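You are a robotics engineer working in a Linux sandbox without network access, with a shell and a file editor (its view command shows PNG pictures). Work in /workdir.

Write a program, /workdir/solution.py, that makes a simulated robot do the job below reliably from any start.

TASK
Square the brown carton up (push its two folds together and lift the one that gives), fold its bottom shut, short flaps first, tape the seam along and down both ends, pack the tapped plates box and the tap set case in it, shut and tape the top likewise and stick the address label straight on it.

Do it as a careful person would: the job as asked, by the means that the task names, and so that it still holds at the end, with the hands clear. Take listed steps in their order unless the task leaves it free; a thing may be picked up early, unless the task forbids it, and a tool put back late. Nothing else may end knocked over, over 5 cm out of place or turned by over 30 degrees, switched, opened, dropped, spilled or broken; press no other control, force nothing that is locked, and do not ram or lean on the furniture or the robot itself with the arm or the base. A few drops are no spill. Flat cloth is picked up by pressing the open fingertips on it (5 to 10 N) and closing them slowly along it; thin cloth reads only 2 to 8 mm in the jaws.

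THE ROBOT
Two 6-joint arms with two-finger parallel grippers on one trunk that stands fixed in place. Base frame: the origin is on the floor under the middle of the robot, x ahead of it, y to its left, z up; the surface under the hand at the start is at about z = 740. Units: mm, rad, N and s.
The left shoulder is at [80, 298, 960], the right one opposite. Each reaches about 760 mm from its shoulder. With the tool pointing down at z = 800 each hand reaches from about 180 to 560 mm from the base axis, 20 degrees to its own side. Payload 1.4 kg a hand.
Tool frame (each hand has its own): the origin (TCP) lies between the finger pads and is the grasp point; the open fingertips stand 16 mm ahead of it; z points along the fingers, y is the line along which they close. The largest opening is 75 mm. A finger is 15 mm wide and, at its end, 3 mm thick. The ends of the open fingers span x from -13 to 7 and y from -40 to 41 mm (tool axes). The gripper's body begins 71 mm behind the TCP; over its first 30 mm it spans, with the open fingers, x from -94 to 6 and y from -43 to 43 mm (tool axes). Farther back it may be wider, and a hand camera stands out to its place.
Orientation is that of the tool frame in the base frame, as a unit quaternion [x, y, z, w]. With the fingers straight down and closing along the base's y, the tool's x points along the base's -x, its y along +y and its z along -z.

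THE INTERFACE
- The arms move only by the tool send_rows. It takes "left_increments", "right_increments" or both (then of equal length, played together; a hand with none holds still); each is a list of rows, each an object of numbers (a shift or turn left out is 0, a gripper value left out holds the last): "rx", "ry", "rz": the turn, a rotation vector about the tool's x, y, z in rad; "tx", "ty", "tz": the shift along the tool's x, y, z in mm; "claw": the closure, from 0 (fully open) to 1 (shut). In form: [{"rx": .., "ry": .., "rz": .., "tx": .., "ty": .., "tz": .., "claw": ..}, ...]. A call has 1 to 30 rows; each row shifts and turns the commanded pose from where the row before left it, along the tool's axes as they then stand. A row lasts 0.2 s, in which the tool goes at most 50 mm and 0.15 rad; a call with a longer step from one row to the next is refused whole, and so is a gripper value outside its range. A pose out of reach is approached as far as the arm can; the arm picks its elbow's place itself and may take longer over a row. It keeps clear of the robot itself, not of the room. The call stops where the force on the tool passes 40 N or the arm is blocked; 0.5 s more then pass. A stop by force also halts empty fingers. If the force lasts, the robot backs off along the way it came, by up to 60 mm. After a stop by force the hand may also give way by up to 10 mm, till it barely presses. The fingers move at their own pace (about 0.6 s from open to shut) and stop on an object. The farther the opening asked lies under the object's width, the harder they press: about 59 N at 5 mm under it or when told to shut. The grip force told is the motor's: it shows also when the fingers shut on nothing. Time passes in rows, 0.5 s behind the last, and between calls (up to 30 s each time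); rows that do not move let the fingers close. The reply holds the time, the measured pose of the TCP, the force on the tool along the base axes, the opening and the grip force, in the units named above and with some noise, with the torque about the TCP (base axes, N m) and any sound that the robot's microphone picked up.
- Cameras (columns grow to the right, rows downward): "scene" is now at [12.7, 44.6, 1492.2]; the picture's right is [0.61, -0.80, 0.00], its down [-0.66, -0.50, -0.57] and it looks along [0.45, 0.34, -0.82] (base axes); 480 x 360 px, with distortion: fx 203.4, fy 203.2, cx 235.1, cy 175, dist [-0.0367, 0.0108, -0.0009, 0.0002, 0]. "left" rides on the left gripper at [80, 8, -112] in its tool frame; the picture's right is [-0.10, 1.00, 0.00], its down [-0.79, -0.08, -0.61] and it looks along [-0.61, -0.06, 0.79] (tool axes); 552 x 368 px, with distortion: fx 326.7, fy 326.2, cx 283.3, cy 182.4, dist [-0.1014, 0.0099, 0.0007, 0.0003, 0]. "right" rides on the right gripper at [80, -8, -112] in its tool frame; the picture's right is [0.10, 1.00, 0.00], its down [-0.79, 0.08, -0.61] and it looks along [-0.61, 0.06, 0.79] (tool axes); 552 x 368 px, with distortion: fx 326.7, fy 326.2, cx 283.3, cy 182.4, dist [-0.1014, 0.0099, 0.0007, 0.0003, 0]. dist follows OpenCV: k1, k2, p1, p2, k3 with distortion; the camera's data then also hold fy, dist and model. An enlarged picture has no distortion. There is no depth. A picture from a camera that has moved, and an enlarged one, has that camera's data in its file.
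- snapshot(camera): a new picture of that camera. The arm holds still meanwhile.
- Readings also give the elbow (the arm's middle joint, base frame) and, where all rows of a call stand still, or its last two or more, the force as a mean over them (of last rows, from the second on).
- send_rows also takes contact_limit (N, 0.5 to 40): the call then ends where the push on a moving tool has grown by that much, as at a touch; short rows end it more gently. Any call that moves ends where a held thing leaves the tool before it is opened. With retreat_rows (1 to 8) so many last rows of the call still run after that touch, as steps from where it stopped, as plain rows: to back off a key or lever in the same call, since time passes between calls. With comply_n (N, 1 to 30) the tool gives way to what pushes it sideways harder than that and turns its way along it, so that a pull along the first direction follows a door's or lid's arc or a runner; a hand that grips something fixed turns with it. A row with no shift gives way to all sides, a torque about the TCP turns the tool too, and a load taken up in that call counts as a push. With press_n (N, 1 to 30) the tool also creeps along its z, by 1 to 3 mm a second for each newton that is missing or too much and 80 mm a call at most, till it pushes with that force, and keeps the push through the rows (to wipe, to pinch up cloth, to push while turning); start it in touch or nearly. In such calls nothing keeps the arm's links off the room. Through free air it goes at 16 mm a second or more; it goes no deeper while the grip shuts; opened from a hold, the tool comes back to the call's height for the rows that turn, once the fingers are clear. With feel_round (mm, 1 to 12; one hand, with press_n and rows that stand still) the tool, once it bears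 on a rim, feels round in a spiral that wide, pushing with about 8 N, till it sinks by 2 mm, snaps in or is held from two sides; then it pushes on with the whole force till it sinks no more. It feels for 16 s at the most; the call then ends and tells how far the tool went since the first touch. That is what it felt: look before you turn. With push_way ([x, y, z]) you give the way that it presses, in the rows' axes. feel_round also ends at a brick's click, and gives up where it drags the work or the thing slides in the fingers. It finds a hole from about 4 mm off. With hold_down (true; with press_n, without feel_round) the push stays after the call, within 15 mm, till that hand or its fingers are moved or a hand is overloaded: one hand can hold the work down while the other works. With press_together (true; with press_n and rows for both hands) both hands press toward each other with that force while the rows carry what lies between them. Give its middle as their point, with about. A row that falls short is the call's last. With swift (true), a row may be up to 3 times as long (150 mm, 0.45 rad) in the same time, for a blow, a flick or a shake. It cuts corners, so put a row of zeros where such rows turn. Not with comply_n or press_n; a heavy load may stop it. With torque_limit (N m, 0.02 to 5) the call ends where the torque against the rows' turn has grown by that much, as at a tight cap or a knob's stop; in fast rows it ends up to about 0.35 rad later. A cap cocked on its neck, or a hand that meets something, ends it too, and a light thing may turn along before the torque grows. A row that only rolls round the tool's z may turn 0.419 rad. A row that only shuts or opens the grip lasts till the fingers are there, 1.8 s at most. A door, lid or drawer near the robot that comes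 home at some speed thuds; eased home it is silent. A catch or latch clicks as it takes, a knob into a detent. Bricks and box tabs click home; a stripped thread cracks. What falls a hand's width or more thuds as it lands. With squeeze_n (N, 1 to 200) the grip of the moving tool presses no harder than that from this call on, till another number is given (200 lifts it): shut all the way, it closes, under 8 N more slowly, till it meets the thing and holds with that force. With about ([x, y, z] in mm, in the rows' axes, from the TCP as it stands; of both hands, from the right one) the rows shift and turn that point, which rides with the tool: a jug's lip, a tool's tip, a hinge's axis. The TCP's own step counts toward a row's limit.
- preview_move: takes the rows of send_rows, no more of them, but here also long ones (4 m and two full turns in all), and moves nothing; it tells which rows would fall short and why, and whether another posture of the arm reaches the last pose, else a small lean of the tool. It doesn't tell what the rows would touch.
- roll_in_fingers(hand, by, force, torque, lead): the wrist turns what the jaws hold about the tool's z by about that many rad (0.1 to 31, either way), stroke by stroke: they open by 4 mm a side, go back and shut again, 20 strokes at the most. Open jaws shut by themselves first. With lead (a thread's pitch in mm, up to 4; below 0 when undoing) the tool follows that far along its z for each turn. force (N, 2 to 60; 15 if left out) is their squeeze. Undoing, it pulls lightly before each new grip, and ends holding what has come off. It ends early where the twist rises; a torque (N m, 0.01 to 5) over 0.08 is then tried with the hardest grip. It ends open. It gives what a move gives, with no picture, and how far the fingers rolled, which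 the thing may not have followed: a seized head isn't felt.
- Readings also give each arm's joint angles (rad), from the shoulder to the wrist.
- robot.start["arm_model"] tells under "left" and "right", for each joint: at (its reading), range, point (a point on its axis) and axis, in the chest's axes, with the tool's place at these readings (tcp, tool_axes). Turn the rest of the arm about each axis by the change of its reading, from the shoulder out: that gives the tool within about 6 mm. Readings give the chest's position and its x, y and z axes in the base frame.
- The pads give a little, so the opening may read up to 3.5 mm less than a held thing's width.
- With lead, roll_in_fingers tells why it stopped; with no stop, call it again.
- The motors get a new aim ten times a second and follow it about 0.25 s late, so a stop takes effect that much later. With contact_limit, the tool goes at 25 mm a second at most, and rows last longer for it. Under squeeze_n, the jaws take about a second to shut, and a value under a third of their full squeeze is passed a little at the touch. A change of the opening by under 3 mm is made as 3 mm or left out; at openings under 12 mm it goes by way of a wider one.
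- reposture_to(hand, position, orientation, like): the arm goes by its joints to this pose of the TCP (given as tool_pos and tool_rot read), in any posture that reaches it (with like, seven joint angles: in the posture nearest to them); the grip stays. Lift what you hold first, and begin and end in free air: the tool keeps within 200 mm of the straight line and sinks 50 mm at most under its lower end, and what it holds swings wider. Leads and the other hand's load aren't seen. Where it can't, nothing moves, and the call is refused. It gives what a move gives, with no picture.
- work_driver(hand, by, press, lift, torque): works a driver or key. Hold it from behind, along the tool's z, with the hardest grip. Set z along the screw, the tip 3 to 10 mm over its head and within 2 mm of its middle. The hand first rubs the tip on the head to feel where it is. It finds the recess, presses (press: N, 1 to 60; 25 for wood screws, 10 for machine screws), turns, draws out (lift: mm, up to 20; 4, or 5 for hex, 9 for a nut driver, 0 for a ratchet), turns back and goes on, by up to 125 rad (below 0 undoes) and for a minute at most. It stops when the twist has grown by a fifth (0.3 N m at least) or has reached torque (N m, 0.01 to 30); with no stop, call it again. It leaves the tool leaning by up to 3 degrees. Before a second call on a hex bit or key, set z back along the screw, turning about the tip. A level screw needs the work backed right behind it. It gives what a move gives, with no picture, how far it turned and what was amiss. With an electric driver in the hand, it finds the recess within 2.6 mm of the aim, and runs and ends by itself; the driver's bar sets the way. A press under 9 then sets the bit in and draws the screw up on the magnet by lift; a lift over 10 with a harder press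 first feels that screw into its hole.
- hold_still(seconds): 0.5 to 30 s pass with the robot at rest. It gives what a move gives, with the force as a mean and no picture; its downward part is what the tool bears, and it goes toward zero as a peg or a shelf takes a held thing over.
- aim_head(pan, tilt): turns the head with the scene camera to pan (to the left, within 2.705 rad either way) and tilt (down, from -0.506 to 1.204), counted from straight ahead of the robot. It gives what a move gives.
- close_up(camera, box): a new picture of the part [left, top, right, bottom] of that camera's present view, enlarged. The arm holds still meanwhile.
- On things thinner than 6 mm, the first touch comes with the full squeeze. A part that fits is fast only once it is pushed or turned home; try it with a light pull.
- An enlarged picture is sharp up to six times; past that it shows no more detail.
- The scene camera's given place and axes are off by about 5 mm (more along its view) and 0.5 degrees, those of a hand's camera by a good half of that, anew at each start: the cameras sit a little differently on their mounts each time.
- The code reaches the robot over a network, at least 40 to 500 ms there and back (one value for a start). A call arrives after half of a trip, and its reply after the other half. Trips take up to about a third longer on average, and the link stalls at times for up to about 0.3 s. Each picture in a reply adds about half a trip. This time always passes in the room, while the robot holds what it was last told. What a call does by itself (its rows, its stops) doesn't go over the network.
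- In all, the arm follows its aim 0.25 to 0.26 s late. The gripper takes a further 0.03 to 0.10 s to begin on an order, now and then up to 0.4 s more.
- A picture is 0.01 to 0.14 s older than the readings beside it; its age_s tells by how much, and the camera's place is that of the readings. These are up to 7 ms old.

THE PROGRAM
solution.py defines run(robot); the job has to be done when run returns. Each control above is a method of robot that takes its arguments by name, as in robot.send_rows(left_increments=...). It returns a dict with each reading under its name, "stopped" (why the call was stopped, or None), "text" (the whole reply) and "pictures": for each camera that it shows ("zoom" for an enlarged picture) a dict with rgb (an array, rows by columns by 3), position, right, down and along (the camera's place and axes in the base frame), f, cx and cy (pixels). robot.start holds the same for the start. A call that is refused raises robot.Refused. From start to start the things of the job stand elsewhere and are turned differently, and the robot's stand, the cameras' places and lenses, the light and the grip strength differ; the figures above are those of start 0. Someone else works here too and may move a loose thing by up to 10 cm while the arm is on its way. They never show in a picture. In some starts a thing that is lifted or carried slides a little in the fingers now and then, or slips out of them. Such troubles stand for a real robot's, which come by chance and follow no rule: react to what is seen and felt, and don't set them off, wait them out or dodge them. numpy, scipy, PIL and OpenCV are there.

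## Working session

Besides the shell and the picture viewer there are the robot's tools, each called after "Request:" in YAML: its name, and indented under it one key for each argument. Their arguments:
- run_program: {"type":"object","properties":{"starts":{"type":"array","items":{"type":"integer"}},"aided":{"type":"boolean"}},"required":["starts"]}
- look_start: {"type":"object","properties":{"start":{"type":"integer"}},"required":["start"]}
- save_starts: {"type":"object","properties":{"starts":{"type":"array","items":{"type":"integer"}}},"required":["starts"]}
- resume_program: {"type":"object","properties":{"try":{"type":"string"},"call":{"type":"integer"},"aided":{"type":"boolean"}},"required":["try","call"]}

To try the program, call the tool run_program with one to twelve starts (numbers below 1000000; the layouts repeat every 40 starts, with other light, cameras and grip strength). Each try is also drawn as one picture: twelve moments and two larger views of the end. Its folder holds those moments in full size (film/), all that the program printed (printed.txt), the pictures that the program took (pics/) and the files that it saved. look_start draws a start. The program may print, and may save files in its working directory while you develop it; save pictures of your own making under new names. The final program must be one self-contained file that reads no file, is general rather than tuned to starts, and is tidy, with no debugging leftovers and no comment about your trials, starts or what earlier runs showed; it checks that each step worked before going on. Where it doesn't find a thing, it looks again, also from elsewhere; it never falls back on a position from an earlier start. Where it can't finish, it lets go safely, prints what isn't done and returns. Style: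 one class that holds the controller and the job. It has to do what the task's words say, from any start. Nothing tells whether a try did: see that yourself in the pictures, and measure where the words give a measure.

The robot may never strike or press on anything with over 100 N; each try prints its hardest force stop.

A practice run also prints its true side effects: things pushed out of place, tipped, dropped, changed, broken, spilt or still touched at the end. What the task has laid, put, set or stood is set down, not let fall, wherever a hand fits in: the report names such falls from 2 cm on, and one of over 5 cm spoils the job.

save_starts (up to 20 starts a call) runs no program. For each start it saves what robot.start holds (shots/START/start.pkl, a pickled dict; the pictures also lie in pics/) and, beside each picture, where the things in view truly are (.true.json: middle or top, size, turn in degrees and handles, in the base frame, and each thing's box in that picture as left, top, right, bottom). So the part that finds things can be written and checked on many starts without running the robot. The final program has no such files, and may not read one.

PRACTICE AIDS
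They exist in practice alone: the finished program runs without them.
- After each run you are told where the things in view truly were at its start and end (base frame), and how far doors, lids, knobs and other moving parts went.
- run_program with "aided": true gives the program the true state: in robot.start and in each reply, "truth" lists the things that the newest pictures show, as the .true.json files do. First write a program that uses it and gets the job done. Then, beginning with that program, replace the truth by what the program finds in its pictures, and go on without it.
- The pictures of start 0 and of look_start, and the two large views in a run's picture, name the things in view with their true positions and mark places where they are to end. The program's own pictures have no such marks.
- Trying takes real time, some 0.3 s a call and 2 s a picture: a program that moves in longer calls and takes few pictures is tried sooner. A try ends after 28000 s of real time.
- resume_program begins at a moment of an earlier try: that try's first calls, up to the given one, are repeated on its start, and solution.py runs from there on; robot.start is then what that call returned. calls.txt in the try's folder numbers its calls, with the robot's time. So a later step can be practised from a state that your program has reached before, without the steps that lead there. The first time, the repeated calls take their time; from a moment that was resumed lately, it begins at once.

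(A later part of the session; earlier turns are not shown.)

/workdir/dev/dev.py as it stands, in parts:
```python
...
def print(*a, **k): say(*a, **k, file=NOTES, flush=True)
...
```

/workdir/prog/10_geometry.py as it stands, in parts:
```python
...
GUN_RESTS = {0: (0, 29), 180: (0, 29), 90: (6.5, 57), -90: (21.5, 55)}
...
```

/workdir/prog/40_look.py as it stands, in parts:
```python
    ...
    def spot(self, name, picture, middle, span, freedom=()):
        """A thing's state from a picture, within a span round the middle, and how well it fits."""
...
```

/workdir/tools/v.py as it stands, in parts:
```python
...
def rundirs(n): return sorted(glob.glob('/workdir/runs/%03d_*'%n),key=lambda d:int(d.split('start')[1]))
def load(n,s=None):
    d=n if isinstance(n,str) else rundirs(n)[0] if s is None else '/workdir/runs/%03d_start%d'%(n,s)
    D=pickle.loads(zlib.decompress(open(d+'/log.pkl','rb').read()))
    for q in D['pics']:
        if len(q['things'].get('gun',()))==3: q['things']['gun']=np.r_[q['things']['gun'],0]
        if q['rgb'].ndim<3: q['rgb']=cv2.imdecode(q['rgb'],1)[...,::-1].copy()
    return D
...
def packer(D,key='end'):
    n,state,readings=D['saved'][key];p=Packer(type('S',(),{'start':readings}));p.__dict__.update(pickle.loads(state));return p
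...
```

```bash
cd /workdir && diff -r dev/prog_097 prog; cat exp/d5.py exp/drop.py exp/x.py
```

```text
diff -r dev/prog_097/10_geometry.py prog/10_geometry.py
311c311
< GUN_HEAD = ([(pose(), vec(12, 12, 27)), (pose((-40, 25, 0)), vec(32, 22, 28))]
---
> GUN_HEAD = ([(pose((-40, 25, 0)), vec(32, 22, 28)), (pose(), vec(12, 12, 27))]
312a313,314
> # By its roll about its length: how far the resting gun's nose is turned up, and how high the tape roll's middle is.
> GUN_RESTS = {0: (0, 29), 180: (0, 29), 90: (6.5, 57), -90: (21.5, 55)}
316,317c318,324
<     """For the gun lying on the table; its state gives the middle of the roll, and goes on with 180 if upside down."""
<     return on_table(state, 29) @ pose(rot=rx(state[ROLL])) @ pose(-TAPE_ROLL)
---
>     """For the gun on the table; its state gives the middle of the tape roll, and goes on with its roll."""
>     nose, height = GUN_RESTS[state[ROLL]]
>     return on_table(state, height) @ pose(rot=ry(-nose) @ rx(state[ROLL])) @ pose(-TAPE_ROLL)
> 
> 
> def on_edge(state):
>     return abs(state[ROLL]) == 90
330c337,338
<         return placed(gun_frame(state), GUN_UNDERSIDE if state[ROLL] else GUN_HANDLE + GUN_HUB)
---
>         red = GUN_UNDERSIDE if state[ROLL] else GUN_HANDLE + GUN_HUB
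>         return placed(gun_frame(state), GUN_HANDLE + GUN_HEAD[1:] if on_edge(state) else red)
diff -r dev/prog_097/20_vision.py prog/20_vision.py
297c297
<           'gun': (vec(480, -290, 100, 0), (240, 230, 180), ()),
---
>           'gun': (vec(480, -270, 100, 0), (240, 270, 180), ('carton', 'leaflet')),
diff -r dev/prog_097/30_motion.py prog/30_motion.py
179c179
<         """Takes a hand through free air to a pose. A load is kept low and over the table."""
---
>         """Takes a hand through free air to a pose. A load is kept low and over the free part of the table."""
183c183,184
<             return norm(np.diff(line, axis=0)) @ (z - TABLE + 3 * np.maximum(np.maximum(self.edge + 50 - x, -340 - y), 0))
---
>             astray = np.maximum.reduce([self.edge + 50 - x, -340 - y, (x - 440) * (y > 50), 0 * x])
>             return norm(np.diff(line, axis=0)) @ (z - TABLE + 3 * astray)
diff -r dev/prog_097/40_look.py prog/40_look.py
42a43,44
>         if name == 'gun' and on_edge(middle):
>             mask |= colour_mask(picture, 'carton', self.grey)  # the tape is of much the same colour
diff -r dev/prog_097/50_handling.py prog/50_handling.py
31c31,62
<         return min(self.room(hand, [T, shifted(T, UP * 55)], GRIP_WIDTH[name] + 20, self.obstacles(name)), 16)
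---
>         return min(self.room(hand, [shifted(T, UP * height) for height in (0, 8, 55)], GRIP_WIDTH[name] + 20,
>                              self.obstacles(name)), 16)
> 
>     def freed(self, hand, name, grips):
>         """Whether a thing had too little room for any of some grips, and has been dragged into the open."""
>         cramped = max(self.grip_room(hand, name, self.things[name], grip) for grip in grips) < 4
>         return cramped and self.drag(hand, name, range(0, 360, 20))
> 
>     def drag(self, hand, name, bearings):
>         """Draws a thing by shut fingertips on its top along the freest of some bearings, if they get there."""
>         def room_along(way):
>             x, y, _ = top + way
>             return (sum(min(gap(balls + np.r_[way * part, 0], others), 50) for part in (0.2, 0.5, 1))
>                     + 3 * min(x - self.edge - 50, y + 420, 0) + min(450 - norm((top + way - base(hand))[:2]), 0))
> 
>         solid, others = bulk(name, self.things[name]), self.obstacles(name)
>         balls, middle = balls_of(solid), solid[-1][0][:3, 3]
>         top = middle + UP * (middle[2] - TABLE)
>         way = max((rz(angle) @ AHEAD * 80 for angle in bearings), key=room_along)
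>         rots = [axes(rz(toward) @ (sin(lean), 0, -cos(lean)), rz(spin) @ AHEAD)
>                 for lean in (3, 10, 17) for toward in range(0, 360, 45) for spin in range(60, 301, 30)]
>         rooms = [min(self.room(hand, [tip_pose(top + by, rot) for by in (UP * 40, 0, way)], 0, others), 14) for rot in rots]
>         if max(rooms) < 0:
>             return False
>         rot, push = rots[np.argmax(rooms)], unit(way) * 3 - UP * 8
>         self.travel(hand, tip_pose(top + UP * 40, rot), 0)
>         self.move({hand: [tip_pose(top + UP * 3, rot)]
>                    + [loaded(hand, tip_pose(point, rot), (point, push)) for point in (top, top + way)]}, 30)
>         self.relax(hand)
>         self.move({hand: eased(hand, shifted(self.aim(hand), UP * 50))})
>         self.things[name] = self.things[name] + np.pad(way[:2], (0, len(self.things[name]) - 2))
>         return True
66,67c97,100
<         self.pick(L, name, [item_grip(name, end, offset, pitch) for offset in (0, 20, -20)
<                             for pitch in (0, 15, -15, 30) for end in (0, 180)], ITEM_SQUEEZE)
---
>         grips = [item_grip(name, end, offset, pitch) for offset in (0, 20, -20) for pitch in (0, 15, -15, 30) for end in (0, 180)]
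>         if self.freed(L, name, grips):
>             self.find(name)
>         self.pick(L, name, grips, ITEM_SQUEEZE)
diff -r dev/prog_097/70_tape.py prog/70_tape.py
19,22c19,26
<         """The gun's state. If it has fallen upside down, it is turned over first."""
<         for _ in range(3):
<             state = self.find('gun', [(0,), (180,)])
<             if not state[ROLL]:
---
>         """The gun's state. If it has fallen badly, it is first brought to lie in the open, right side up."""
>         for _ in range(5):
>             state = self.find('gun', [(roll,) for roll in GUN_RESTS])
>             if on_edge(state):
>                 self.drag(R, 'gun', state[2] + vec(1, -1) * state[ROLL])
>             elif state[ROLL]:
>                 self.turn_gun_over()
>             elif not self.freed(R, 'gun', CARRYING_GRIPS):
24,25c28
<             self.turn_gun_over()
<         raise RuntimeError('the gun stays upside down')
---
>         raise RuntimeError('the gun does not come to lie right')
def experiment(p):
    first=FIRST or 0;bad=[]
    for k,(task,step) in list(enumerate(p.steps()))[first:LAST]:
        ENDS[:]=['bottom']*(k in (4,5,6))+['top']*(k in (11,12,13))
        def logged():
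            try: step()
            except Exception as e:
                bad.append('%d#%d %s'%(k+1,len(LOG)+OFFSET,str(e)[:45]))
                print('  #%d'%(len(LOG)+OFFSET),*['%s:%d' % (f.name, f.lineno) for f in traceback.extract_tb(e.__traceback__)[1:]],tcarton());raise
        ok=p.attempt(logged)
        p.checkpoint(k+1)
        if k==0: errors(p)
        else: print('key',k+1,'#%d'%(len(LOG)+OFFSET),tcarton(),tlabel() if k>14 else '')
        if not ok: break
    say('DONE' if ok else 'FAILED '+task,bad)
LAST=99

DROPS=[]
_call=Dev.call
def call(self,control,**a):
    r=_call(self,control,**a)
    if DROPS and control=='send_rows' and LOG[-1]['who'][-len(DROPS[0][1]):]==DROPS[0][1]:
        DROPS[0][2]-=1
        if DROPS[0][2]==0:
            h=DROPS.pop(0)[0]
            _call(self,'send_rows',**{h+'_increments':[{'claw':0}]*6})
            print('dropped',[(t['centre'],t['yaw'],t['tilt']) for t in LOG[-1].get('truth') or [] if 'gun' in t['name']])
            r=dict(r,text='');self.pending=h
    return r
Dev.call=call
def play(self,*a,**k):
    Packer.play(self,*a,**k)
    h=self.__dict__.pop('pending',None)
    if h: del self.held[h];raise RuntimeError('dropped on purpose')
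Dev.play=play
FIRST=4;LAST=6
```

```bash
cd /workdir && cat prog/40_look.py prog/50_handling.py; cat dev/dev.py
```

```text
    # Looking

    def picture(self, camera, box=None):
        """A new picture, with the camera's true pose and the part that the arms hide."""
        if box:
            shot = self.call('close_up', camera=camera, box=box)['pictures']['zoom']
        else:
            shot = self.call('snapshot', camera=camera)['pictures'][camera]
        given = pose(shot['position'], np.column_stack([shot['right'], shot['down'], shot['along']]))
        picture = {'rgb': np.asarray(shot['rgb']), 'given': given, 'pose': given @ nudge(self.errors[camera + ' camera']),
                   'focus': vec(shot['f'], shot.get('fy', shot['f'])), 'middle': vec(shot['cx'], shot['cy']),
                   'dist': shot.get('dist', np.zeros(5))}
        if camera == 'scene':
            return dict(picture, hidden=discs(picture, np.vstack([self.balls(hand) for hand in SIDE]), 16))
        picture['pose'] = self.tool(camera) @ inv(self.read_pose(camera)) @ picture['pose']
        hidden = np.zeros(picture['rgb'].shape[:2], np.uint8)
        for finger in np.split(self.balls(camera)[:2 * len(FINGER), :3], 2):
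            outline = project(picture, finger[:, None] + 2 * CORNERS).reshape(-1, 2)
            cv2.fillConvexPoly(hidden, cv2.convexHull(np.int32(outline)), 1)
        return dict(picture, hidden=(hidden > 0) | silhouette(picture, placed(self.tool(camera), RAIL)))

    def view(self, points, margin=40):
        """An enlarged picture of the scene camera that holds the points."""
        pixels = project(self.scene, np.reshape(points, (-1, 1, 3)) + CORNERS * (margin, margin, 0)).reshape(-1, 2)
        size = vec(*self.scene['rgb'].shape[1::-1])
        half = size / 2 * np.clip((np.ptp(pixels, axis=0) / size).max(), 1 / 6, 1)
        middle = np.clip((pixels.min(0) + pixels.max(0)) / 2, half, size - half)
        return self.picture('scene', np.r_[middle - half, middle + half].round().astype(int).tolist())

    def spot(self, name, picture, middle, span, freedom=()):
        """A thing's state from a picture, within a span round the middle, and how well it fits."""
        alike = sum((bulk(other, self.things[other]) for other in SOUGHT[name][2] if other in self.things), [])
        hidden = picture['hidden'] | silhouette(picture, alike)
        if name == 'carton':
            hidden |= discs(picture, self.misleading, 4)
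        picture = dict(picture, hidden=hidden)
        solid = shape(name, np.r_[0, 0, 0, middle[3:]])
        if name in ('leaflet', 'label', 'tapped plates box'):
            state, fit = find_bright(picture, solid[0], middle, span)
            return state, fit + 0.25
        mask = colour_mask(picture, name, self.grey)
        if name == 'gun' and on_edge(middle):
            mask |= colour_mask(picture, 'carton', self.grey)  # the tape is of much the same colour
        guesses = [np.r_[find_coloured(picture, mask, solid, middle[:3], span), middle[3:]]] + [middle] * int(span[0] < 30)
        return max((fit_outline(picture, mask, lambda state: shape(name, state), guess, np.r_[30, 30, 15, freedom])
                    for guess in guesses), key=lambda pair: pair[1])

    def overview(self):
        """The whole table, or the side of it that the head is turned to."""
        middle = 1100 * self.pan
        half, far = (280, (700, middle, TABLE)) if self.pan else (510, (760, 0, 1020))
        return self.view([(220, middle - half, TABLE), (220, middle + half, TABLE), far], 10)

    def find(self, name, forms=None, freedom=()):
        """Seeks a thing where it should be, then all over the table and from several turns of the head.
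        A lying carton has nearly the outline of a standing one, so its shading decides between those."""
        def closely(states, favour=0):
            picture = self.view(corners(shape(name, states[0])))
            seen = [self.spot(name, picture, state, (20, 20, 10), freedom) for state in states]
            return [(state, fit, fit + favour + (shading_fit(picture, carton_solid(state)) if shaded else 0))
                    for state, fit in seen if fit > 0.7]

        self.stand_clear()
        middle, span, _ = SOUGHT[name]
        forms = forms or [self.things.get(name, middle)[3:]]
        shaded = name == 'carton' and len({rest[0] for rest in forms}) > 1
        found = closely([np.r_[self.things[name][:3], rest] for rest in forms], 0.05) if name in self.things else []
        for pan, enough in ((0, 0.88 + shaded), (0.35, 0), (-0.3, 0)):
            if any(fit > enough for _, fit, _ in found):
                break
            self.turn_head(pan)
            overview = self.overview()
            for rest in forms:
                seen = [self.spot(name, overview, np.r_[middle[:3] + UP * span * sector, rest], vec(1, 1, 0.25) * span)
                        for sector in (-0.75, -0.25, 0.25, 0.75)]
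                for state, _ in sorted(seen, key=lambda pair: -pair[1])[:2]:
                    state[2] = middle[2] + wrapped(state[2] - middle[2], 360 if name == 'gun' else 180)
                    found += closely([state])
        self.turn_head(0)
        if not found:
            raise RuntimeError(f'the {name} is not to be seen')
        self.things[name] = max(found, key=lambda sight: sight[2])[0]
        return self.things[name]

    def still_there(self, name, camera='scene'):
        """Whether a thing is where it was last seen. A hand's camera also sharpens that place."""
        before = self.things[name]
        picture = self.view(corners(shape(name, before))) if camera == 'scene' else self.picture(camera)
        state, fit = self.spot(name, picture, before, (12, 12, 8))
        if fit < 0.75 or norm((state - before)[:3] * (1, 1, 1.5)) > 10:
            return False
        if camera != 'scene':
            self.things[name] = state
        return True

    def approach(self, name, plan, opening, camera='scene'):
        """Takes hands to the poses that a plan gives for a thing's state, and anew if it is moved meanwhile.
        Where it cannot be told with the hands there, a second clear look at the same place decides."""
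        confirmed = False
        for _ in range(4):
            state = self.things[name]
            for hand, T in plan(state).items():
                self.travel(hand, eased(hand, T), opening)
            if self.still_there(name, camera) or confirmed:
                return self.things[name]
            confirmed = norm((self.find(name) - state)[:3]) < 5
        raise RuntimeError(f'the {name} does not stay where it is seen')

    def turn_head(self, pan):
        if pan != self.pan:
            self.call('aim_head', pan=pan, tilt=0.95)
            self.pan, self.scene = pan, self.picture('scene')

    def survey(self):
        def brown(part, plane):
            pixels = np.argwhere(colour_mask(overview, 'carton', self.grey) & part)[:, ::-1]
            return np.pad(on_plane(overview, pixels, plane), ((0, 0), (0, 1)))

        self.turn_head(0)
        self.stand_clear()
        overview = self.overview()
        self.grey, self.edge = table_colour(overview), table_edge(overview)
        leaflet = shape('leaflet', self.find('leaflet'))
        self.misleading = brown(silhouette(overview, leaflet), leaflet[0][0])
        for name in list(SOUGHT)[1:]:
            self.find(name)
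        table = [(pose((self.edge + 1005, 0, TABLE)), vec(1000, 2000, 0))] + carton_solid(self.things['carton'])
        self.misleading = np.r_[self.misleading, brown(~silhouette(overview, table, 4), pose(UP * TABLE))]

    def outlooks(self, hand, plane, count):
        """Poses from which a hand's camera sees the middle of a plane, each unlike the others."""
        solid, poses = self.obstacles() + TABLE_TOP, []
        for _ in range(1000):
            eye = self.random.uniform((200, -100, 880), (560, 420, 1160)) * (1, SIDE[hand], 1)
            sight = unit(plane[:3, 3] - eye)
            T = tip_pose(eye, axes(sight, AHEAD) @ rz(self.random.uniform(0, 360)) @ ry(24), CAMERA)
            if (sight @ plane[:3, 2] < -0.55 and 150 < norm(plane[:3, 3] - eye) < 480 and self.slack(hand, T) > 10
                    and gap(self.balls(hand, T, 75), solid) > 55):
                poses.append(T)
        if len(poses) <= count:
            return poses
        joints = np.array([ik(hand, T) for T in poses]) * (2, 2, 2, 1.5, 1.5, 0.7)
        chosen = [np.argmax(norm(joints - joints.mean(0)))]
        while len(chosen) < count:
            chosen.append(np.argmax(cdist(joints, joints[chosen]).min(1)))
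        return [poses[k] for k in chosen]

    def views_from(self, hand, T, sheets):
        """What a hand's camera sees of the printed sheets from a pose."""
        self.travel(hand, T, 75)
        self.wait(0.5)
        picture, read = self.picture(hand), self.read_pose(hand)
        rounds = ((3, 36), (1.5, 8), (1, 5)) if len(sheets) == 1 else ((1.2, 16), (0.8, 5))
        seen = {name: pixels for name, sheet in sheets.items() if (pixels := sighting(sheet, picture, rounds))}
        return [{'hand': hand, 'joints': ik(hand, read), 'seen': seen,
                 'picture': dict(picture, pose=inv(read) @ picture['given'])}] if seen else []

    def calibrate(self):
        """Finds the errors of the arms and the cameras' mounts from printed things that all the cameras see."""
        self.survey()
        sheets, views = {}, []
        for tour in ({'leaflet': 7}, {'label': 4, 'tap set case': 4}):
            for name in tour:
                B, half = shape(name, self.things[name])[0]
                sheets[name] = self.view(corners([(B, half)]), 15), B @ pose(UP * half[2]), half - 8
            for hand in SIDE:
                poses = [T for name, count in tour.items() for T in self.outlooks(hand, sheets[name][1], count)]
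                for T in sorted(poses, key=lambda T: ik(hand, T)[5]):
                    views += self.views_from(hand, T, sheets)
                self.stand_clear(hand)
            self.errors = adjustment(sheets, views)
            self.survey()

    # Picking and placing

    def pick(self, hand, name, grips, squeeze=200):
        """Lifts a thing by the handiest of some grips, and gives the state in which it lay."""
        def above(state):
            nonlocal grip
            grip = max(grips, key=lambda grip: self.grip_room(hand, name, state, grip))
            if self.grip_room(hand, name, state, grip) < -10:
                raise RuntimeError(f'the {name} is out of reach')
            return {hand: shifted(frame(name, state) @ grip @ pose((30, 0, 0)), UP * 80)}

        width, grip = GRIP_WIDTH[name], None
        opening = min(width + 30, 72)
        for _ in range(3):
            F = frame(name, self.approach(name, above, 75, hand))
            self.move({hand: [eased(hand, shifted(F @ grip, UP * 45)), F @ grip]}, 70, {hand: opening})
            if 0.45 * width < self.grip(hand, 0, squeeze) < width + 3:
                self.held[hand] = name, grip
                state = self.things.pop(name)
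                self.lifted[hand] = self.holding(hand, shifted(F, UP * 42))
                self.move({hand: self.lifted[hand]}, 90)
                return state
            self.grip(hand, opening)
            self.move({hand: eased(hand, shifted(F @ grip, UP * 60))})
            self.find(name)
        raise RuntimeError(f'the {name} cannot be gripped')

    def grip_room(self, hand, name, state, grip):
        T = frame(name, state) @ grip
        return min(self.room(hand, [shifted(T, UP * height) for height in (0, 8, 55)], GRIP_WIDTH[name] + 20,
                             self.obstacles(name)), 16)

    def freed(self, hand, name, grips):
        """Whether a thing had too little room for any of some grips, and has been dragged into the open."""
        cramped = max(self.grip_room(hand, name, self.things[name], grip) for grip in grips) < 4
        return cramped and self.drag(hand, name, range(0, 360, 20))

    def drag(self, hand, name, bearings):
        """Draws a thing by shut fingertips on its top along the freest of some bearings, if they get there."""
        def room_along(way):
            x, y, _ = top + way
            return (sum(min(gap(balls + np.r_[way * part, 0], others), 50) for part in (0.2, 0.5, 1))
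                    + 3 * min(x - self.edge - 50, y + 420, 0) + min(450 - norm((top + way - base(hand))[:2]), 0))

        solid, others = bulk(name, self.things[name]), self.obstacles(name)
        balls, middle = balls_of(solid), solid[-1][0][:3, 3]
        top = middle + UP * (middle[2] - TABLE)
        way = max((rz(angle) @ AHEAD * 80 for angle in bearings), key=room_along)
        rots = [axes(rz(toward) @ (sin(lean), 0, -cos(lean)), rz(spin) @ AHEAD)
                for lean in (3, 10, 17) for toward in range(0, 360, 45) for spin in range(60, 301, 30)]
        rooms = [min(self.room(hand, [tip_pose(top + by, rot) for by in (UP * 40, 0, way)], 0, others), 14) for rot in rots]
        if max(rooms) < 0:
            return False
        rot, push = rots[np.argmax(rooms)], unit(way) * 3 - UP * 8
        self.travel(hand, tip_pose(top + UP * 40, rot), 0)
        self.move({hand: [tip_pose(top + UP * 3, rot)]
                   + [loaded(hand, tip_pose(point, rot), (point, push)) for point in (top, top + way)]}, 30)
        self.relax(hand)
        self.move({hand: eased(hand, shifted(self.aim(hand), UP * 50))})
        self.things[name] = self.things[name] + np.pad(way[:2], (0, len(self.things[name]) - 2))
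        return True

    def holding(self, hand, F, force=(0, 0, 0)):
        """The command that puts the frame of what a hand holds at F, pushing there with a force."""
        name, grip = self.held[hand]
        weight = (at(F, GUN_MIDDLE), UP * GUN_WEIGHT) if name == 'gun' else (F[:3, 3], UP * ITEM_WEIGHT)
        return loaded(hand, F @ grip, weight, (F[:3, 3], vec(*force)))

    def put(self, hand, state):
        """Sets what a hand holds down on the table. If it has slid in the fingers, it is felt to get there early."""
        name, grip = self.held[hand]
        F = frame(name, state)
        self.travel(hand, self.holding(hand, shifted(F, UP * 40)))
        for T in [self.holding(hand, shifted(F, UP * height)) for height in (32, 24, 16, 8)] + [F @ grip]:
            if self.readings[hand + '_wrist_force'][2] < 14:
                self.move({hand: T}, 40)
        self.release(hand, state)

    def release(self, hand, state):
        self.grip(hand, self.opening(hand) + 20)
        self.things[self.held.pop(hand)[0]] = state
        self.move({hand: shifted(self.aim(hand), UP * 55)})

    def parking_place(self, name, zone):
        """A place at the left for the item in the left hand, clear of a zone of balls."""
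        others = self.obstacles()

        def merit(state):
            solid = shape(name, state)
            return min(gap(zone, solid) - 30, gap(balls_of(solid), others) - 30,
                       self.grip_room(L, name, state, self.held[L][1])) - abs(state[1]) / 200

        return max((vec(x, y, yaw) for y in range(300, 541, 40) for x in (360, 400, 440) for yaw in (0, 180)), key=merit)

    def park(self, name, zone):
        grips = [item_grip(name, end, offset, pitch) for offset in (0, 20, -20) for pitch in (0, 15, -15, 30) for end in (0, 180)]
        if self.freed(L, name, grips):
            self.find(name)
        self.pick(L, name, grips, ITEM_SQUEEZE)
        self.put(L, self.parking_place(name, zone))


import base64, pickle, time, traceback, zlib
np.set_printoptions(precision=1, suppress=True, linewidth=200)
VERBOSE, ENDS = 0, []
say, NOTES = print, open('notes.txt', 'w')
def print(*a, **k): say(*a, **k, file=NOTES, flush=True)
KEEP = {}
LOG, TRUTH, SAVED, PICS = [], {}, {}, []


def note_truth(reply):
    for t in reply.get('truth') or []:
        TRUTH[t['name'].replace('brown carton ', '')] = dict(t, n=len(LOG))


class Dev(Packer):
    def call(self, control, **arguments):
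        reply = super().call(control, **arguments)
        who = [f.name for f in traceback.extract_stack() if f.name not in ('call', 'play', 'run', '<module>')][-5:]
        LOG.append(dict({k: v for k, v in reply.items() if k != 'pictures'}, control=control, who=who,
                        tool={h: self.tool(h) for h in SIDE}, aim={h: self.aim(h) for h in SIDE}))
        note_truth(reply)
        if control in ('send_rows', 'hold_still'):
            extra = [l for l in reply['text'].split('\n') if not l.startswith(('time_s', 'left_', 'right_', 'chest', 'head p', 'stop', 'heard: rip', 'heard: snap')) and 'joints allow' not in l]
            if extra or reply['stopped']:
                print('  #%d' % (len(LOG) + OFFSET), who[-3:], (reply['stopped'] or '')[:110], [e[:150] for e in extra])
        return reply

    def picture(self, camera, box=None):
        p = super().picture(camera, box)
        PICS.append(dict(p, camera=camera, n=len(LOG) + OFFSET, things={k: v.copy() for k, v in self.things.items()}, read={h: self.read_pose(h) for h in SIDE}, tool={h: self.tool(h) for h in SIDE}, truth=dict(TRUTH)))
        return p

    def spot(self, name, picture, middle, span, freedom=()):
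        state, fit = super().spot(name, picture, middle, span, freedom)
        for q in PICS[::-1]:
            if q['rgb'] is picture['rgb']:
                q.setdefault('spots', []).append((name, state.copy(), fit, middle.copy(), span, freedom));break
        self.last_spot = state, fit
        return state, fit

    def still_there(self, name, camera='scene'):
        before = self.things[name]
        ok = super().still_there(name, camera)
        d = (self.last_spot[0] - before)[:3]
        if VERBOSE or not ok or norm(d) > 5 or self.last_spot[1] < .85: print('  there?', name[:6], camera, ok, d, '%.2f' % self.last_spot[1], 'pic', len(PICS) - 1)
        return ok

    def checkpoint(self, key):
        SAVED[key] = (len(LOG) + OFFSET, pickle.dumps(dict({k: v for k, v in self.__dict__.items() if k not in ('robot', 'readings')}, truth={k: dict(v, n=-1) for k, v in TRUTH.items()})),
                      {k: v for k, v in self.readings.items() if k not in ('pictures', 'truth', 'arm_model')})


def tflaps(end):
    return [round(TRUTH.get(k + ' ' + end + ' flap', {}).get('now', -99)) for k in ('front', 'back', 'left', 'right')]


def tcarton():
    try:
        fresh = lambda k: TRUTH.get(k, {}).get('n') == len(LOG)
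        a, b = ('left wall', 'right wall') if fresh('left wall') and fresh('right wall') else ('brown carton', 'back wall')
        wall = [abs(TRUTH[k]['now'] - 180 * (k[0] == 'b')) for k in ('left wall', 'right wall', 'back wall') if fresh(k)]
        c = TRUTH['brown carton']
        return '%s yaw %.0f tilt %.0f wall %s %s%s' % (np.add(TRUTH[a]['centre'], TRUTH[b]['centre']) / 2, wrapped(c['yaw'] + 90, 180), c['tilt'], wall[:1], ' '.join(str(tflaps(e)) for e in ENDS), ' STALE' * (not (fresh(a) and fresh(b))))
    except KeyError:
        return ''


def run(robot):
    p = Dev.__new__(Dev)
    if RESUME:
        state, readings = pickle.loads(zlib.decompress(base64.b64decode(RESUME)))
        p.__init__(type('Start', (), {'start': {**readings, **robot.start}}))
        p.__dict__.update(pickle.loads(state), robot=robot)
    else:
        p.__init__(robot)
    if RESUME and p.pan is None: p.pan = 0
    if len(p.things.get('gun', ())) == 3: p.things['gun'] = np.r_[p.things['gun'], 0]
    if p.gun_home is not None and len(p.gun_home) == 3: p.gun_home = np.r_[p.gun_home, 0]
    if RESUME and p.misleading is None: p.misleading, p.edge = p.drawings, 290
    TRUTH.update(p.__dict__.pop('truth', {}))
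    note_truth(robot.start)
    t0 = time.process_time()
    try:
        experiment(p)
    except Exception as e:
        say(*['%s:%d' % (f.name, f.lineno) for f in traceback.extract_tb(e.__traceback__)[1:]], repr(e)[:300])
    finally:
        p.checkpoint('end')
        try:
            blind(p)
        except Exception:
            pass
        print('calls', len(LOG), 'pics', len(PICS), 'cpu %.0f' % (time.process_time() - t0))
        for q in PICS:
            q['rgb'] = cv2.imencode('.jpg', np.uint8(q['rgb'][..., ::-1]), [1, 96, cv2.IMWRITE_JPEG_SAMPLING_FACTOR, cv2.IMWRITE_JPEG_SAMPLING_FACTOR_444])[1]
        open('log.pkl', 'wb').write(zlib.compress(pickle.dumps(dict(log=LOG, saved=SAVED, pics=PICS, offset=OFFSET)), 1))


def tstate(name):
    T = TRUTH
    try:
        if name == 'carton':
            a, b = (vec(*T[k]['centre']) for k in ('brown carton', 'back wall'))
            return vec(*((a + b) / 2)[:2], T['brown carton']['yaw'] + 90)
        if name == 'gun':
            g = T['red tape gun']
            return vec(*(g['handles'][0] + rz(g['yaw']) @ vec(131, 24, 0))[:2], g['yaw'])
        t = T['address label' if name == 'label' else name]
        return vec(*t['centre'][:2], t['yaw'] + 90 * (name == 'label'))
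    except KeyError:
        return np.full(3, np.nan)


def errors(p):
    for name in list(p.things)[1:]:
        e = p.things[name][:3] - tstate(name)
        print(name[:6], np.r_[e[:2], wrapped(e[2], 180)], end=' ')
    print()


def blind(p):
    p.picture('scene', [120, 90, 400, 300])
    for h in SIDE:
        if h not in p.held and 1 < p.opening(h) < 5: p.grip(h, 40)
        p.travel(h, fk(h, vec(0.75 * SIDE[h], -0.3, 1.2, -0.3, 0, 0)))
    p.call('aim_head', pan=0, tilt=-0.5); p.picture('scene')


def tlabel():
    t = TRUTH.get('address label')
    return t and '%s yaw %s tilt %s z %s%s' % (t['centre'], t['yaw'], t['tilt'], t['foot_top_z'], ' STALE' * (t['n'] != len(LOG)))


def troll():
    """Angle of the carton's axis (top to bottom) over the level, from whichever parts are in view."""
    fresh = lambda k: TRUTH.get(k, {}).get('n') == len(LOG)
    for w in ('back', 'left', 'right', 'front'):
        ks = [k for k in (w + ' bottom flap', w + ' wall', w + ' top flap') if fresh(k) and ('wall' in k or abs(TRUTH[k]['now']) < 8)]
        if len(ks) > 1:
            d = np.subtract(TRUTH[ks[0]]['centre'], TRUTH[ks[-1]]['centre'])
            return 'roll %.0f' % bearing((-d[0], d[2]))
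```

```bash
cd /workdir && sed -n 1,75p prog/70_tape.py; cat prog/80_pack.py prog/90_job.py; sed -n 295,375p prog/10_geometry.py
```

```text
    # Taping

    def gun_rest(self, way=lambda state: []):
        """A place for the gun in the hand beside the work, turned so that the hand can take it either way round,
        and can go through the poses that way gives for it."""
        others = self.obstacles('carton') + [(on_table(self.work_spot()), vec(170, 130, 100))]

        def merit(state):
            now, *later = (min(self.slack(R, shifted(gun_frame(state) @ grip, UP * height)) for height in (0, 80))
                           for grip in (self.held[R][1], TAPING_GRIP, *CARRYING_GRIPS[:2]))
            now = min(now, gap(balls_of(bulk('gun', state), 40), others) - 15, *(self.slack(R, T) for T in way(state)))
            return min(now, 3), min(now, *later)

        return max((vec(x, y, yaw, 0) for x in (400, 430, 460) for y in (-330, -355, -380) for yaw in range(-60, 181, 10)),
                   key=merit)

    def find_gun(self):
        """The gun's state. If it has fallen badly, it is first brought to lie in the open, right side up."""
        for _ in range(5):
            state = self.find('gun', [(roll,) for roll in GUN_RESTS])
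            if on_edge(state):
                self.drag(R, 'gun', state[2] + vec(1, -1) * state[ROLL])
            elif state[ROLL]:
                self.turn_gun_over()
            elif not self.freed(R, 'gun', CARRYING_GRIPS):
                return state
        raise RuntimeError('the gun does not come to lie right')

    def turn_gun_over(self):
        """Lifts the gun by its handle in a light grip, so that it swings nose down, and lays it down the other way."""
        def way(state):
            return [shifted(gun_frame(state) @ pose(rot=ry(55 * part)) @ gun_grip(-20, hanging * part, end), -UP * 4 * part)
                    for part in np.linspace(1, 0, 6)]

        self.pick(R, 'gun', [shifted(gun_grip(-20, pitch, end), UP * 8)
                             for pitch in (180, 165, 195, 150, 210) for end in (0, 180)], 10)
        end = 0 if self.held[R][1][1, 1] > 0 else 180
        self.move({R: [eased(R, shifted(self.aim(R), UP * height)) for height in (80, 160, 240)]}, 60)
        self.grip(R, 0)
        hanging = min(range(40, 141, 5), key=lambda pitch: (self.tool(R) @ inv(gun_grip(-20, pitch, end)))[2, 0])
        self.held[R] = 'gun', gun_grip(-20, 0, end)
        state = self.gun_rest(way)
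        self.held[R] = 'gun', gun_grip(-20, hanging, end)
        self.travel(R, shifted(way(state)[0], UP * 35))
        self.move({R: way(state)[0]}, 40)
        self.grip(R, 0, 10)
        self.move({R: way(state)}, 50)
        self.release(R, state)

    def take_gun(self):
        """Takes the gun for taping. Where the wrist cannot turn that far as the gun lies, it is laid anew."""
        for _ in range(3):
            state = self.find_gun()
            if self.gun_home is None:
                self.gun_home = state
            if self.grip_room(R, 'gun', state, TAPING_GRIP) > 10:
                break
            self.pick(R, 'gun', CARRYING_GRIPS)
            self.put(R, self.gun_rest())
        self.pick(R, 'gun', [TAPING_GRIP])

    def return_gun(self):
        for _ in range(4):
            state = self.find_gun()
            if norm((state - self.gun_home)[:2]) < 18 and abs(wrapped(state[2] - self.gun_home[2])) < 8:
                return
            both = [grip for grip in CARRYING_GRIPS
                    if min(self.grip_room(R, 'gun', place, grip) for place in (state, self.gun_home)) > 4]
            self.pick(R, 'gun', both or CARRYING_GRIPS)
            self.put(R, self.gun_home if both else self.gun_rest())
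        raise RuntimeError('the gun does not come back to its place')

    def run_tape(self):
        """Rolls the tape up one end of the carton, along the seam and down the other end, and cuts it."""

    # Packing

    def packed(self, name):
        """Whether the scene camera sees an item at its place in the carton."""
        state = self.find('carton')
        picture = self.view(corners(carton_solid(state)))
        red, _, blue = channels(picture, self.grey)
        share = (red - blue < 0.25)[silhouette(picture, [(in_carton(state, name), ITEMS[name] / 2)], -8)].mean()
        return share > 0.3

    def pack(self, name):
        if name not in self.things and self.packed(name):
            return
        self.at_work()
        grips = [item_grip(name, end, 15) for end in (0, 180)]
        state = self.find(name)
        if max(self.grip_room(L, name, state, grip) for grip in grips) < 8:
            self.park(name, balls_of(carton_solid(self.things['carton'])))
        self.pick(L, name, grips, ITEM_SQUEEZE)
        self.held[L] = name, grips[0]
        state = self.approach('carton', lambda state: {L: self.holding(L, in_carton(state, name, 180))}, None)
        way = [eased(L, self.holding(L, in_carton(state, name, lift))) for lift in (180, 150, 120, 80, 20)]
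        self.move({L: way}, 80)
        self.move({L: in_carton(state, name) @ grips[0]}, 25)
        self.grip(L, self.opening(L) + 8)
        del self.held[L]
        self.move({L: way[::-1]}, 80)
        if not self.packed(name):
            raise RuntimeError(f'the {name} is not in the carton')

    # The job

    def let_go(self):
        """Draws the hands out of a step that has gone wrong, and sets down what they still hold."""
        for hand in (R, L):
            name = self.held.get(hand, [None])[0]
            if name in GRIP_WIDTH and self.opening(hand) < 0.45 * GRIP_WIDTH[name]:
                del self.held[hand]
            self.relax(hand)
            if hand not in self.held:
                self.grip(hand, self.opening(hand) + 8)
        for hand in (R, L):
            way = [eased(hand, shifted(self.aim(hand), UP * (20 if hand in self.held else 50)))]
            while len(way) < 10 and gap(self.balls(hand, way[-1]), self.obstacles()[len(ROBOT):] + TABLE_TOP) < 20:
                way.append(eased(hand, shifted(way[-1], UP * 20)))
            self.move({hand: way}, 60)
            self.stand_clear(hand)
        for hand, (name, _) in list(self.held.items()):
            if name == 'gun':
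                self.put(hand, self.gun_rest())
            elif name in ITEMS:
                self.put(hand, self.parking_place(name, balls_of(carton_solid(self.things['carton']))))
        self.stand_clear()

    def attempt(self, step):
        """Whether a step works within a few tries. After each that fails, the hands let go."""
        def works(action):
            try:
                action()
                return True
            except (RuntimeError, self.robot.Refused) as trouble:
                print(f'Trouble: {trouble}')
                return False

        for _ in range(6):
            if works(step):
                return True
            for _ in range(3):
                if works(self.let_go):
                    break
        return False

    def steps(self):
        return [('find the things', self.calibrate),
                ('square the carton', self.square),
                ('stand it bottom up', self.stand_up),
                ('move it to the work spot', self.settle),
                ('fold the first bottom flap', self.crease_short),
                ('fold the other bottom flaps', self.fold_rest),
                ('tape the bottom', self.tape),
                ('turn the carton upright', self.turn_upright),
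                ('move it back to the work spot', self.settle),
                *((f'pack the {name}', lambda name=name: self.pack(name)) for name in ITEMS),
                ('fold the first top flap', self.crease_short),
                ('fold the other top flaps', self.fold_rest),
                ('tape the top', self.tape),
                ('put the tape gun back', self.return_gun),
                ('stick the label on', self.label),
                ('press the label down', self.press_label)]

    def work(self):
        steps = self.steps()
        while steps and self.attempt(steps[0][1]):
            del steps[0]
        print('Not done: ' + '; '.join(task for task, _ in steps) if steps else 'The carton is packed, taped and labelled.')


def run(robot):
    Packer(robot).work()
    solid = []
    for (wall, half, height), upper, lower in zip(walls(state[SHEAR]), state[UPPER], state[LOWER]):
        solid.append((wall, vec(CARD / 2, half, height)))
        for end, fold in ((1, upper), (-1, lower)):
            flap = wall @ pose(UP * end * height, ry(-end * fold)) @ pose(UP * end * FLAP / 2)
            solid.append((flap, vec(CARD / 2, half - 3, FLAP / 2)))
    return placed(carton_frame(state), solid)


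# The gun's frame lies in its roller, with x along the handle and y toward the side of the roll.
ROLLER, TAPE_ROLL, GUN_MIDDLE, GUN_WEIGHT = 12, vec(-109, 58, 0), vec(-120, 48, 0), 4.0
GUN_HANDLE = [(pose((-235, 33, 0)), vec(64, 11, 15))]
GUN_HUB = [(pose(TAPE_ROLL + UP * 25, rz(angle)), vec(35, 9.4, 0.5)) for angle in range(0, 180, 30)]
# Of a gun that lies upside down, its side plate leaves only these red parts in view.
GUN_UNDERSIDE = [(pose((-250, 33, 7)), vec(41, 11, 15))] + [
    (pose(TAPE_ROLL + (0, 14 + depth, -25)), vec(half, depth, 0.5)) for half, depth in ((31, 3), (24, 8), (11, 11))]
GUN_HEAD = ([(pose((-40, 25, 0)), vec(32, 22, 28)), (pose(), vec(12, 12, 27))]
            + [(pose(TAPE_ROLL, rz(angle)), vec(54, 22, 27)) for angle in range(0, 180, 45)])
# By its roll about its length: how far the resting gun's nose is turned up, and how high the tape roll's middle is.
GUN_RESTS = {0: (0, 29), 180: (0, 29), 90: (6.5, 57), -90: (21.5, 55)}


def gun_frame(state):
    """For the gun on the table; its state gives the middle of the tape roll, and goes on with its roll."""
    nose, height = GUN_RESTS[state[ROLL]]
    return on_table(state, height) @ pose(rot=ry(-nose) @ rx(state[ROLL])) @ pose(-TAPE_ROLL)


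def on_edge(state):
    return abs(state[ROLL]) == 90


def leaflet_frame(state):
    """The middle of the sheet, with z out of its face; its state gives the middle of its foot."""
    return on_table(state, 3) @ pose(rot=ry(LEAFLET_LEAN - 90)) @ pose((150, 0, 0))


def shape(name, state):
    """The part of a thing that is known by its colour."""
    if name == 'carton':
        return carton_solid(state)
    if name == 'gun':
        red = GUN_UNDERSIDE if state[ROLL] else GUN_HANDLE + GUN_HUB
        return placed(gun_frame(state), GUN_HANDLE + GUN_HEAD[1:] if on_edge(state) else red)
    if name == 'label':
        return [(on_table(state, LABEL_LEVEL - TABLE), LABEL / 2)]
    if name == 'leaflet':
        return [(leaflet_frame(state), vec(148.5, 210, 1))]
    return [(on_table(state, ITEMS[name][2] / 2), ITEMS[name] / 2)]


def bulk(name, state):
    """The room that a thing takes, with its feeder or stand."""
    if name == 'gun':
        return placed(gun_frame(state), GUN_HANDLE + GUN_HEAD)
    if name == 'label':
        return shape(name, state) + [(on_table(state) @ pose((26, 0, 37)), vec(59, 60, 37))]
    if name == 'leaflet':
        return [(leaflet_frame(state) @ pose((0, 0, -40)), vec(150, 210, 41))]
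    return shape(name, state)


def frame(name, state):
    return gun_frame(state) if name == 'gun' else shape(name, state)[0][0]


LOADS = {name: balls_of(solid, 30)[:, :3] for name, solid in [
    ('gun', GUN_HANDLE + GUN_HEAD), ('label', [(pose(), LABEL / 2)]),
    *((name, [(pose(), size / 2)]) for name, size in ITEMS.items())]}
```

```bash
cd /workdir && nproc && cat > tools/gf.py <<'E'
exec(open('/workdir/tools/v.py').read())
from multiprocessing import Pool
def one(d):
    cv2.setNumThreads(1)
    D=load(d);p=packer(D);out=[]
    for q in D['pics']:
        S=[s for s in q.get('spots',[]) if s[0]=='gun']
        if not S or q['camera']!='scene' or 'find_gun' not in D['log'][q['n']-1]['who']+['find_gun']*(q['n']>D['saved'][1][0]): continue
        if S[0][4][0]>30: continue
        p.things=q['things']
        m=S[0][3]
        fits=[p.spot('gun',q,np.r_[m[:3],r],(20,20,10))[1] for r in GUN_RESTS]
        out.append('%d:%.2f>'%(q['n'],S[0][2])+'/'.join('%.0f'%(100*f) for f in fits))
    return d.split('/')[-1],out
if __name__=='__main__':
    with Pool(4) as P:
        for r in P.imap(one,[d for n in sys.argv[1:] for d in rundirs(int(n))]): print(r[0],*r[1])
E
time OMP_NUM_THREADS=1 python3 tools/gf.py 96 97
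```

```text
2
096_start80 138:0.95>94/43/54/63 151:0.94>94/43/54/64 164:0.89>89/30/53/63 302:0.95>94/42/54/64 317:0.95>93/39/61/77 570:0.95>95/40/60/78 626:0.95>95/40/60/70 641:0.89>86/40/55/68
096_start81 140:0.93>93/43/65/81 158:0.89>95/39/64/75 176:0.93>93/41/64/75 192:0.94>94/42/61/80 211:0.93>89/42/60/80 224:0.94>93/42/60/80 360:0.94>95/42/61/77 375:0.95>94/39/61/77 586:0.95>91/39/56/74 643:0.95>95/39/58/76 658:0.92>93/42/62/79
096_start82 138:0.87>92/42/59/75 140:0.92>92/42/59/76 141:0.94>94/41/60/79 159:0.91>91/43/59/75 177:0.86>87/43/59/75 179:0.94>92/43/60/79 180:0.95>89/43/60/79 199:0.92>92/42/59/75 339:0.87>87/43/59/75 341:0.94>90/43/59/76 342:0.89>89/42/59/75 343:0.43>92/42/60/77 344:0.32>35/31/26/27 359:0.94>93/39/60/72 602:0.94>92/38/58/69 660:0.95>93/39/58/69 675:0.87>87/41/60/76 677:0.89>92/42/59/75 678:0.93>89/42/60/74 679:0.42>94/42/60/75 680:0.34>33/34/25/27
096_start83 140:0.95>95/40/57/80 159:0.96>96/42/57/80 172:0.96>96/42/58/80 310:0.96>95/42/57/80 325:0.96>95/39/60/73 533:0.95>95/39/60/74 588:0.95>94/39/58/72 603:0.96>96/42/56/74
096_start84 139:0.96>96/41/58/72 157:0.96>96/40/58/70 178:0.96>95/41/58/73 199:0.96>95/41/58/73 212:0.95>95/41/58/72 236:0.95>95/41/58/73 373:0.96>96/40/59/72 388:0.94>94/39/58/74 643:0.95>94/39/60/75 700:0.95>95/40/60/77 715:0.95>95/41/58/71
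096_start85 144:0.87>92/42/55/72 146:0.93>87/41/55/69 147:0.87>87/41/56/72 165:0.93>92/41/56/73 183:0.87>87/41/55/69 185:0.93>87/42/56/71 186:0.93>92/42/55/69 199:0.83>83/45/55/72 201:0.93>87/43/55/72 202:0.93>87/43/56/72 336:0.87>87/42/55/69 338:0.87>87/43/55/72 339:0.87>87/41/55/72 340:0.43>95/43/56/71 341:0.44>88/43/55/74 356:0.95>93/39/61/66 571:0.92>92/39/60/68 626:0.94>93/39/61/69 641:0.84>88/30/55/72 643:0.86>86/43/55/71 644:0.86>86/43/55/72 645:0.41>89/41/54/69 646:0.30>32/29/52/30
096_start86 141:0.94>94/41/56/73 162:0.90>90/41/55/70 177:0.90>89/42/55/69 312:0.94>94/40/55/69 327:0.94>95/39/58/69 552:0.93>93/39/57/73 608:0.94>94/40/60/75 623:0.83>87/30/55/70 625:0.94>95/41/56/73 626:0.95>94/41/55/68 627:0.42>94/43/56/70 628:0.31>31/28/26/28
096_start87 137:0.93>89/42/58/76 158:0.93>93/41/58/74 178:0.94>93/41/58/76 196:0.93>93/42/58/74 210:0.93>93/41/58/74 337:0.95>94/41/57/75 352:0.95>95/39/60/73 561:0.94>95/39/59/73 618:0.95>94/40/61/71 633:0.95>96/41/60/81
096_start88 141:0.89>87/30/59/74 159:0.93>93/40/59/77 172:0.86>87/30/59/72 174:0.84>95/40/58/73 175:0.95>95/41/58/73 310:0.89>84/31/59/74 325:0.95>94/40/61/66 547:0.95>94/39/59/67 602:0.95>95/40/61/66 617:0.87>87/42/60/73 619:0.95>96/40/59/74 620:0.95>96/40/59/75 621:0.41>96/41/59/74 622:0.32>33/34/26/24
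096_start89 137:0.96>96/41/56/73 155:0.96>96/40/56/74 168:0.96>96/41/56/72 307:0.96>96/42/56/73 322:0.94>94/39/60/65 378:0.94>90/39/60/68 597:0.94>93/39/59/67 652:0.93>93/39/59/67 667:0.96>96/41/56/73
096_start90 138:0.96>95/43/57/73 156:0.95>95/42/56/74 174:0.96>96/42/57/73 187:0.95>95/42/57/74 331:0.96>95/42/57/74 346:0.95>94/40/59/68 575:0.93>93/40/58/67 633:0.93>93/40/60/67 648:0.94>94/42/58/73
096_start104 141:0.89>89/44/55/68 159:0.89>89/44/54/66 172:0.89>89/44/54/65 301:0.86>86/43/54/66 303:0.95>95/43/53/65 304:0.96>96/44/53/69 305:0.41>96/41/54/65 306:0.42>96/41/54/65 321:0.95>95/38/63/75 378:0.95>95/39/63/77 611:0.95>94/40/62/77 669:0.95>95/39/62/77 684:0.86>86/44/56/70 686:0.95>95/42/54/65 687:0.96>95/42/54/69 688:0.43>96/43/54/66 689:0.43>96/43/54/65
097_start91 144:0.93>93/41/59/77 163:0.92>93/42/60/75 182:0.92>92/41/60/74 197:0.93>95/41/60/75 348:0.95>95/41/60/73 364:0.95>95/39/61/75 588:0.96>94/40/60/77 649:0.95>95/39/60/77 665:0.92>93/41/63/77
097_start92 145:0.95>95/42/51/64 164:0.95>95/42/52/63 183:0.95>95/42/52/63 198:0.95>96/42/52/63 349:0.95>95/42/52/63 365:0.94>94/40/59/68 587:0.95>95/39/59/67 646:0.95>95/40/59/67 662:0.92>91/43/53/64
097_start93 145:0.95>95/41/60/81 164:0.95>95/41/60/79 184:0.95>95/42/61/80 202:0.95>95/41/60/80 354:0.95>95/42/60/81 370:0.94>95/39/60/71 375:0.95>95/40/59/75 598:0.95>95/39/59/67 603:0.95>95/40/60/73 662:0.95>95/39/58/71 678:0.95>95/43/62/85
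097_start94 144:0.95>95/42/58/80 163:0.95>93/42/58/82 182:0.95>95/42/58/82 197:0.95>94/42/58/81 349:0.95>95/41/58/80 365:0.95>95/40/58/74 370:0.95>95/39/58/74 591:0.95>95/39/58/67 596:0.95>95/40/59/66 655:0.95>95/39/59/71 671:0.93>94/42/57/73
097_start95 149:0.85>81/42/59/75 151:0.84>84/41/58/78 152:0.84>84/30/59/76 176:0.83>82/30/59/76 178:0.85>85/41/59/76 179:0.81>81/43/59/76 198:0.81>85/42/58/76 200:0.84>84/30/58/76 201:0.84>84/30/58/75 340:0.85>82/42/58/76 342:0.84>84/41/57/76 343:0.84>84/30/58/75 344:0.41>89/42/58/77 345:0.42>90/42/57/76 361:0.95>95/40/58/73 604:0.93>92/40/59/73 663:0.94>94/40/60/73 679:0.83>83/38/59/74 681:0.88>88/29/57/76 682:0.83>83/39/58/75 683:0.26>32/26/47/28 684:0.42>92/42/57/75
097_start96 146:0.95>93/44/54/67 165:0.96>95/44/54/66 180:0.95>95/42/54/67 333:0.95>95/43/54/66 349:0.94>94/39/58/76 579:0.93>95/40/60/67 638:0.93>93/39/60/77 654:0.87>85/44/54/64 656:0.95>95/43/52/64 657:0.95>95/44/52/65 658:0.44>94/44/51/64 659:0.44>92/43/52/68
097_start97 144:0.92>91/41/59/83 163:0.92>92/42/58/83 182:0.94>91/42/59/83 197:0.92>91/42/59/83 344:0.92>91/42/58/78 360:0.93>93/39/60/77
097_start98 144:0.96>95/42/59/83 163:0.96>96/41/59/78 178:0.95>95/43/60/83 329:0.95>95/43/58/83 345:0.95>95/39/60/68 568:0.94>95/39/58/67 628:0.94>95/40/59/74 644:0.95>95/42/59/84
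097_start99 144:0.96>96/41/60/79 163:0.96>96/41/61/79 183:0.96>96/41/61/79 198:0.96>96/41/61/78 337:0.96>96/41/60/79 353:0.95>95/40/59/76 580:0.95>95/40/60/75 642:0.95>95/38/58/73 658:0.96>96/40/61/79
097_start100 144:0.95>95/42/58/76 163:0.94>95/41/58/76 182:0.94>94/41/59/76 197:0.95>95/42/58/75 351:0.95>95/42/58/76 367:0.92>94/40/59/67 403:0.32>32/19/77/85 404:0.32>32/19/77/85 405:0.23>30/27/77/74 406:0.23>30/26/78/85 410:0.24>44/38/41/37 411:0.00>0/0/0/0 412:0.20>40/38/30/34 413:0.00>0/0/0/0 417:0.31>31/29/77/83 418:0.31>31/25/77/83 419:0.14>41/40/53/56 420:0.13>42/40/52/56 445:0.32>31/26/73/81 446:0.33>45/36/42/30 447:0.22>31/25/78/83 448:0.21>31/26/72/83 452:0.24>45/38/30/37 453:0.00>0/0/0/0 454:0.20>38/38/63/46 455:0.00>0/0/0/0 459:0.31>29/21/86/87 460:0.31>31/30/78/83 461:0.24>48/38/51/55 462:0.24>43/37/55/52 487:0.32>31/26/45/46 488:0.32>31/21/45/45 489:0.19>28/40/58/53 490:0.20>31/26/79/87 494:0.22>44/38/31/34 495:0.00>0/0/0/0 496:0.28>31/38/54/44 497:0.00>0/0/0/0 501:0.31>31/27/91/89 502:0.32>32/20/87/88 503:0.24>49/38/51/55 504:0.24>48/38/55/55 529:0.32>31/19/81/84 530:0.24>33/38/50/47 531:0.23>31/27/77/84 532:0.25>32/29/77/84 536:0.20>45/53/36/25 537:0.00>0/0/0/0 538:0.20>22/38/64/40 539:0.00>0/0/0/0 543:0.31>31/27/77/83 544:0.32>32/20/85/87 545:0.24>48/38/55/51 546:0.17>43/37/54/54 571:0.31>33/30/88/91 572:0.24>23/38/54/47 573:0.25>31/30/73/84 574:0.25>33/30/73/84 578:0.24>44/38/42/34 579:0.00>0/0/0/0 580:0.20>36/38/29/45 581:0.00>0/0/0/0 585:0.31>31/27/87/87 586:0.31>31/27/88/88 587:0.18>41/37/52/56 588:0.24>43/38/52/56
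097_start101 143:0.96>96/41/56/70 164:0.96>96/41/57/69 186:0.96>96/41/57/70 201:0.96>96/41/56/69 339:0.96>96/41/57/70 355:0.95>95/39/60/70 583:0.95>95/39/62/77 642:0.95>96/39/61/77 658:0.96>96/41/57/70
097_start102 144:0.91>92/42/58/81 163:0.94>91/42/57/80 178:0.91>92/42/58/81 331:0.92>92/42/58/81 347:0.92>94/39/60/77 581:0.93>94/40/58/72 643:0.95>95/38/59/73 659:0.93>89/42/59/80
real	1m53.859s
user	3m11.706s
sys	0m2.381s
```

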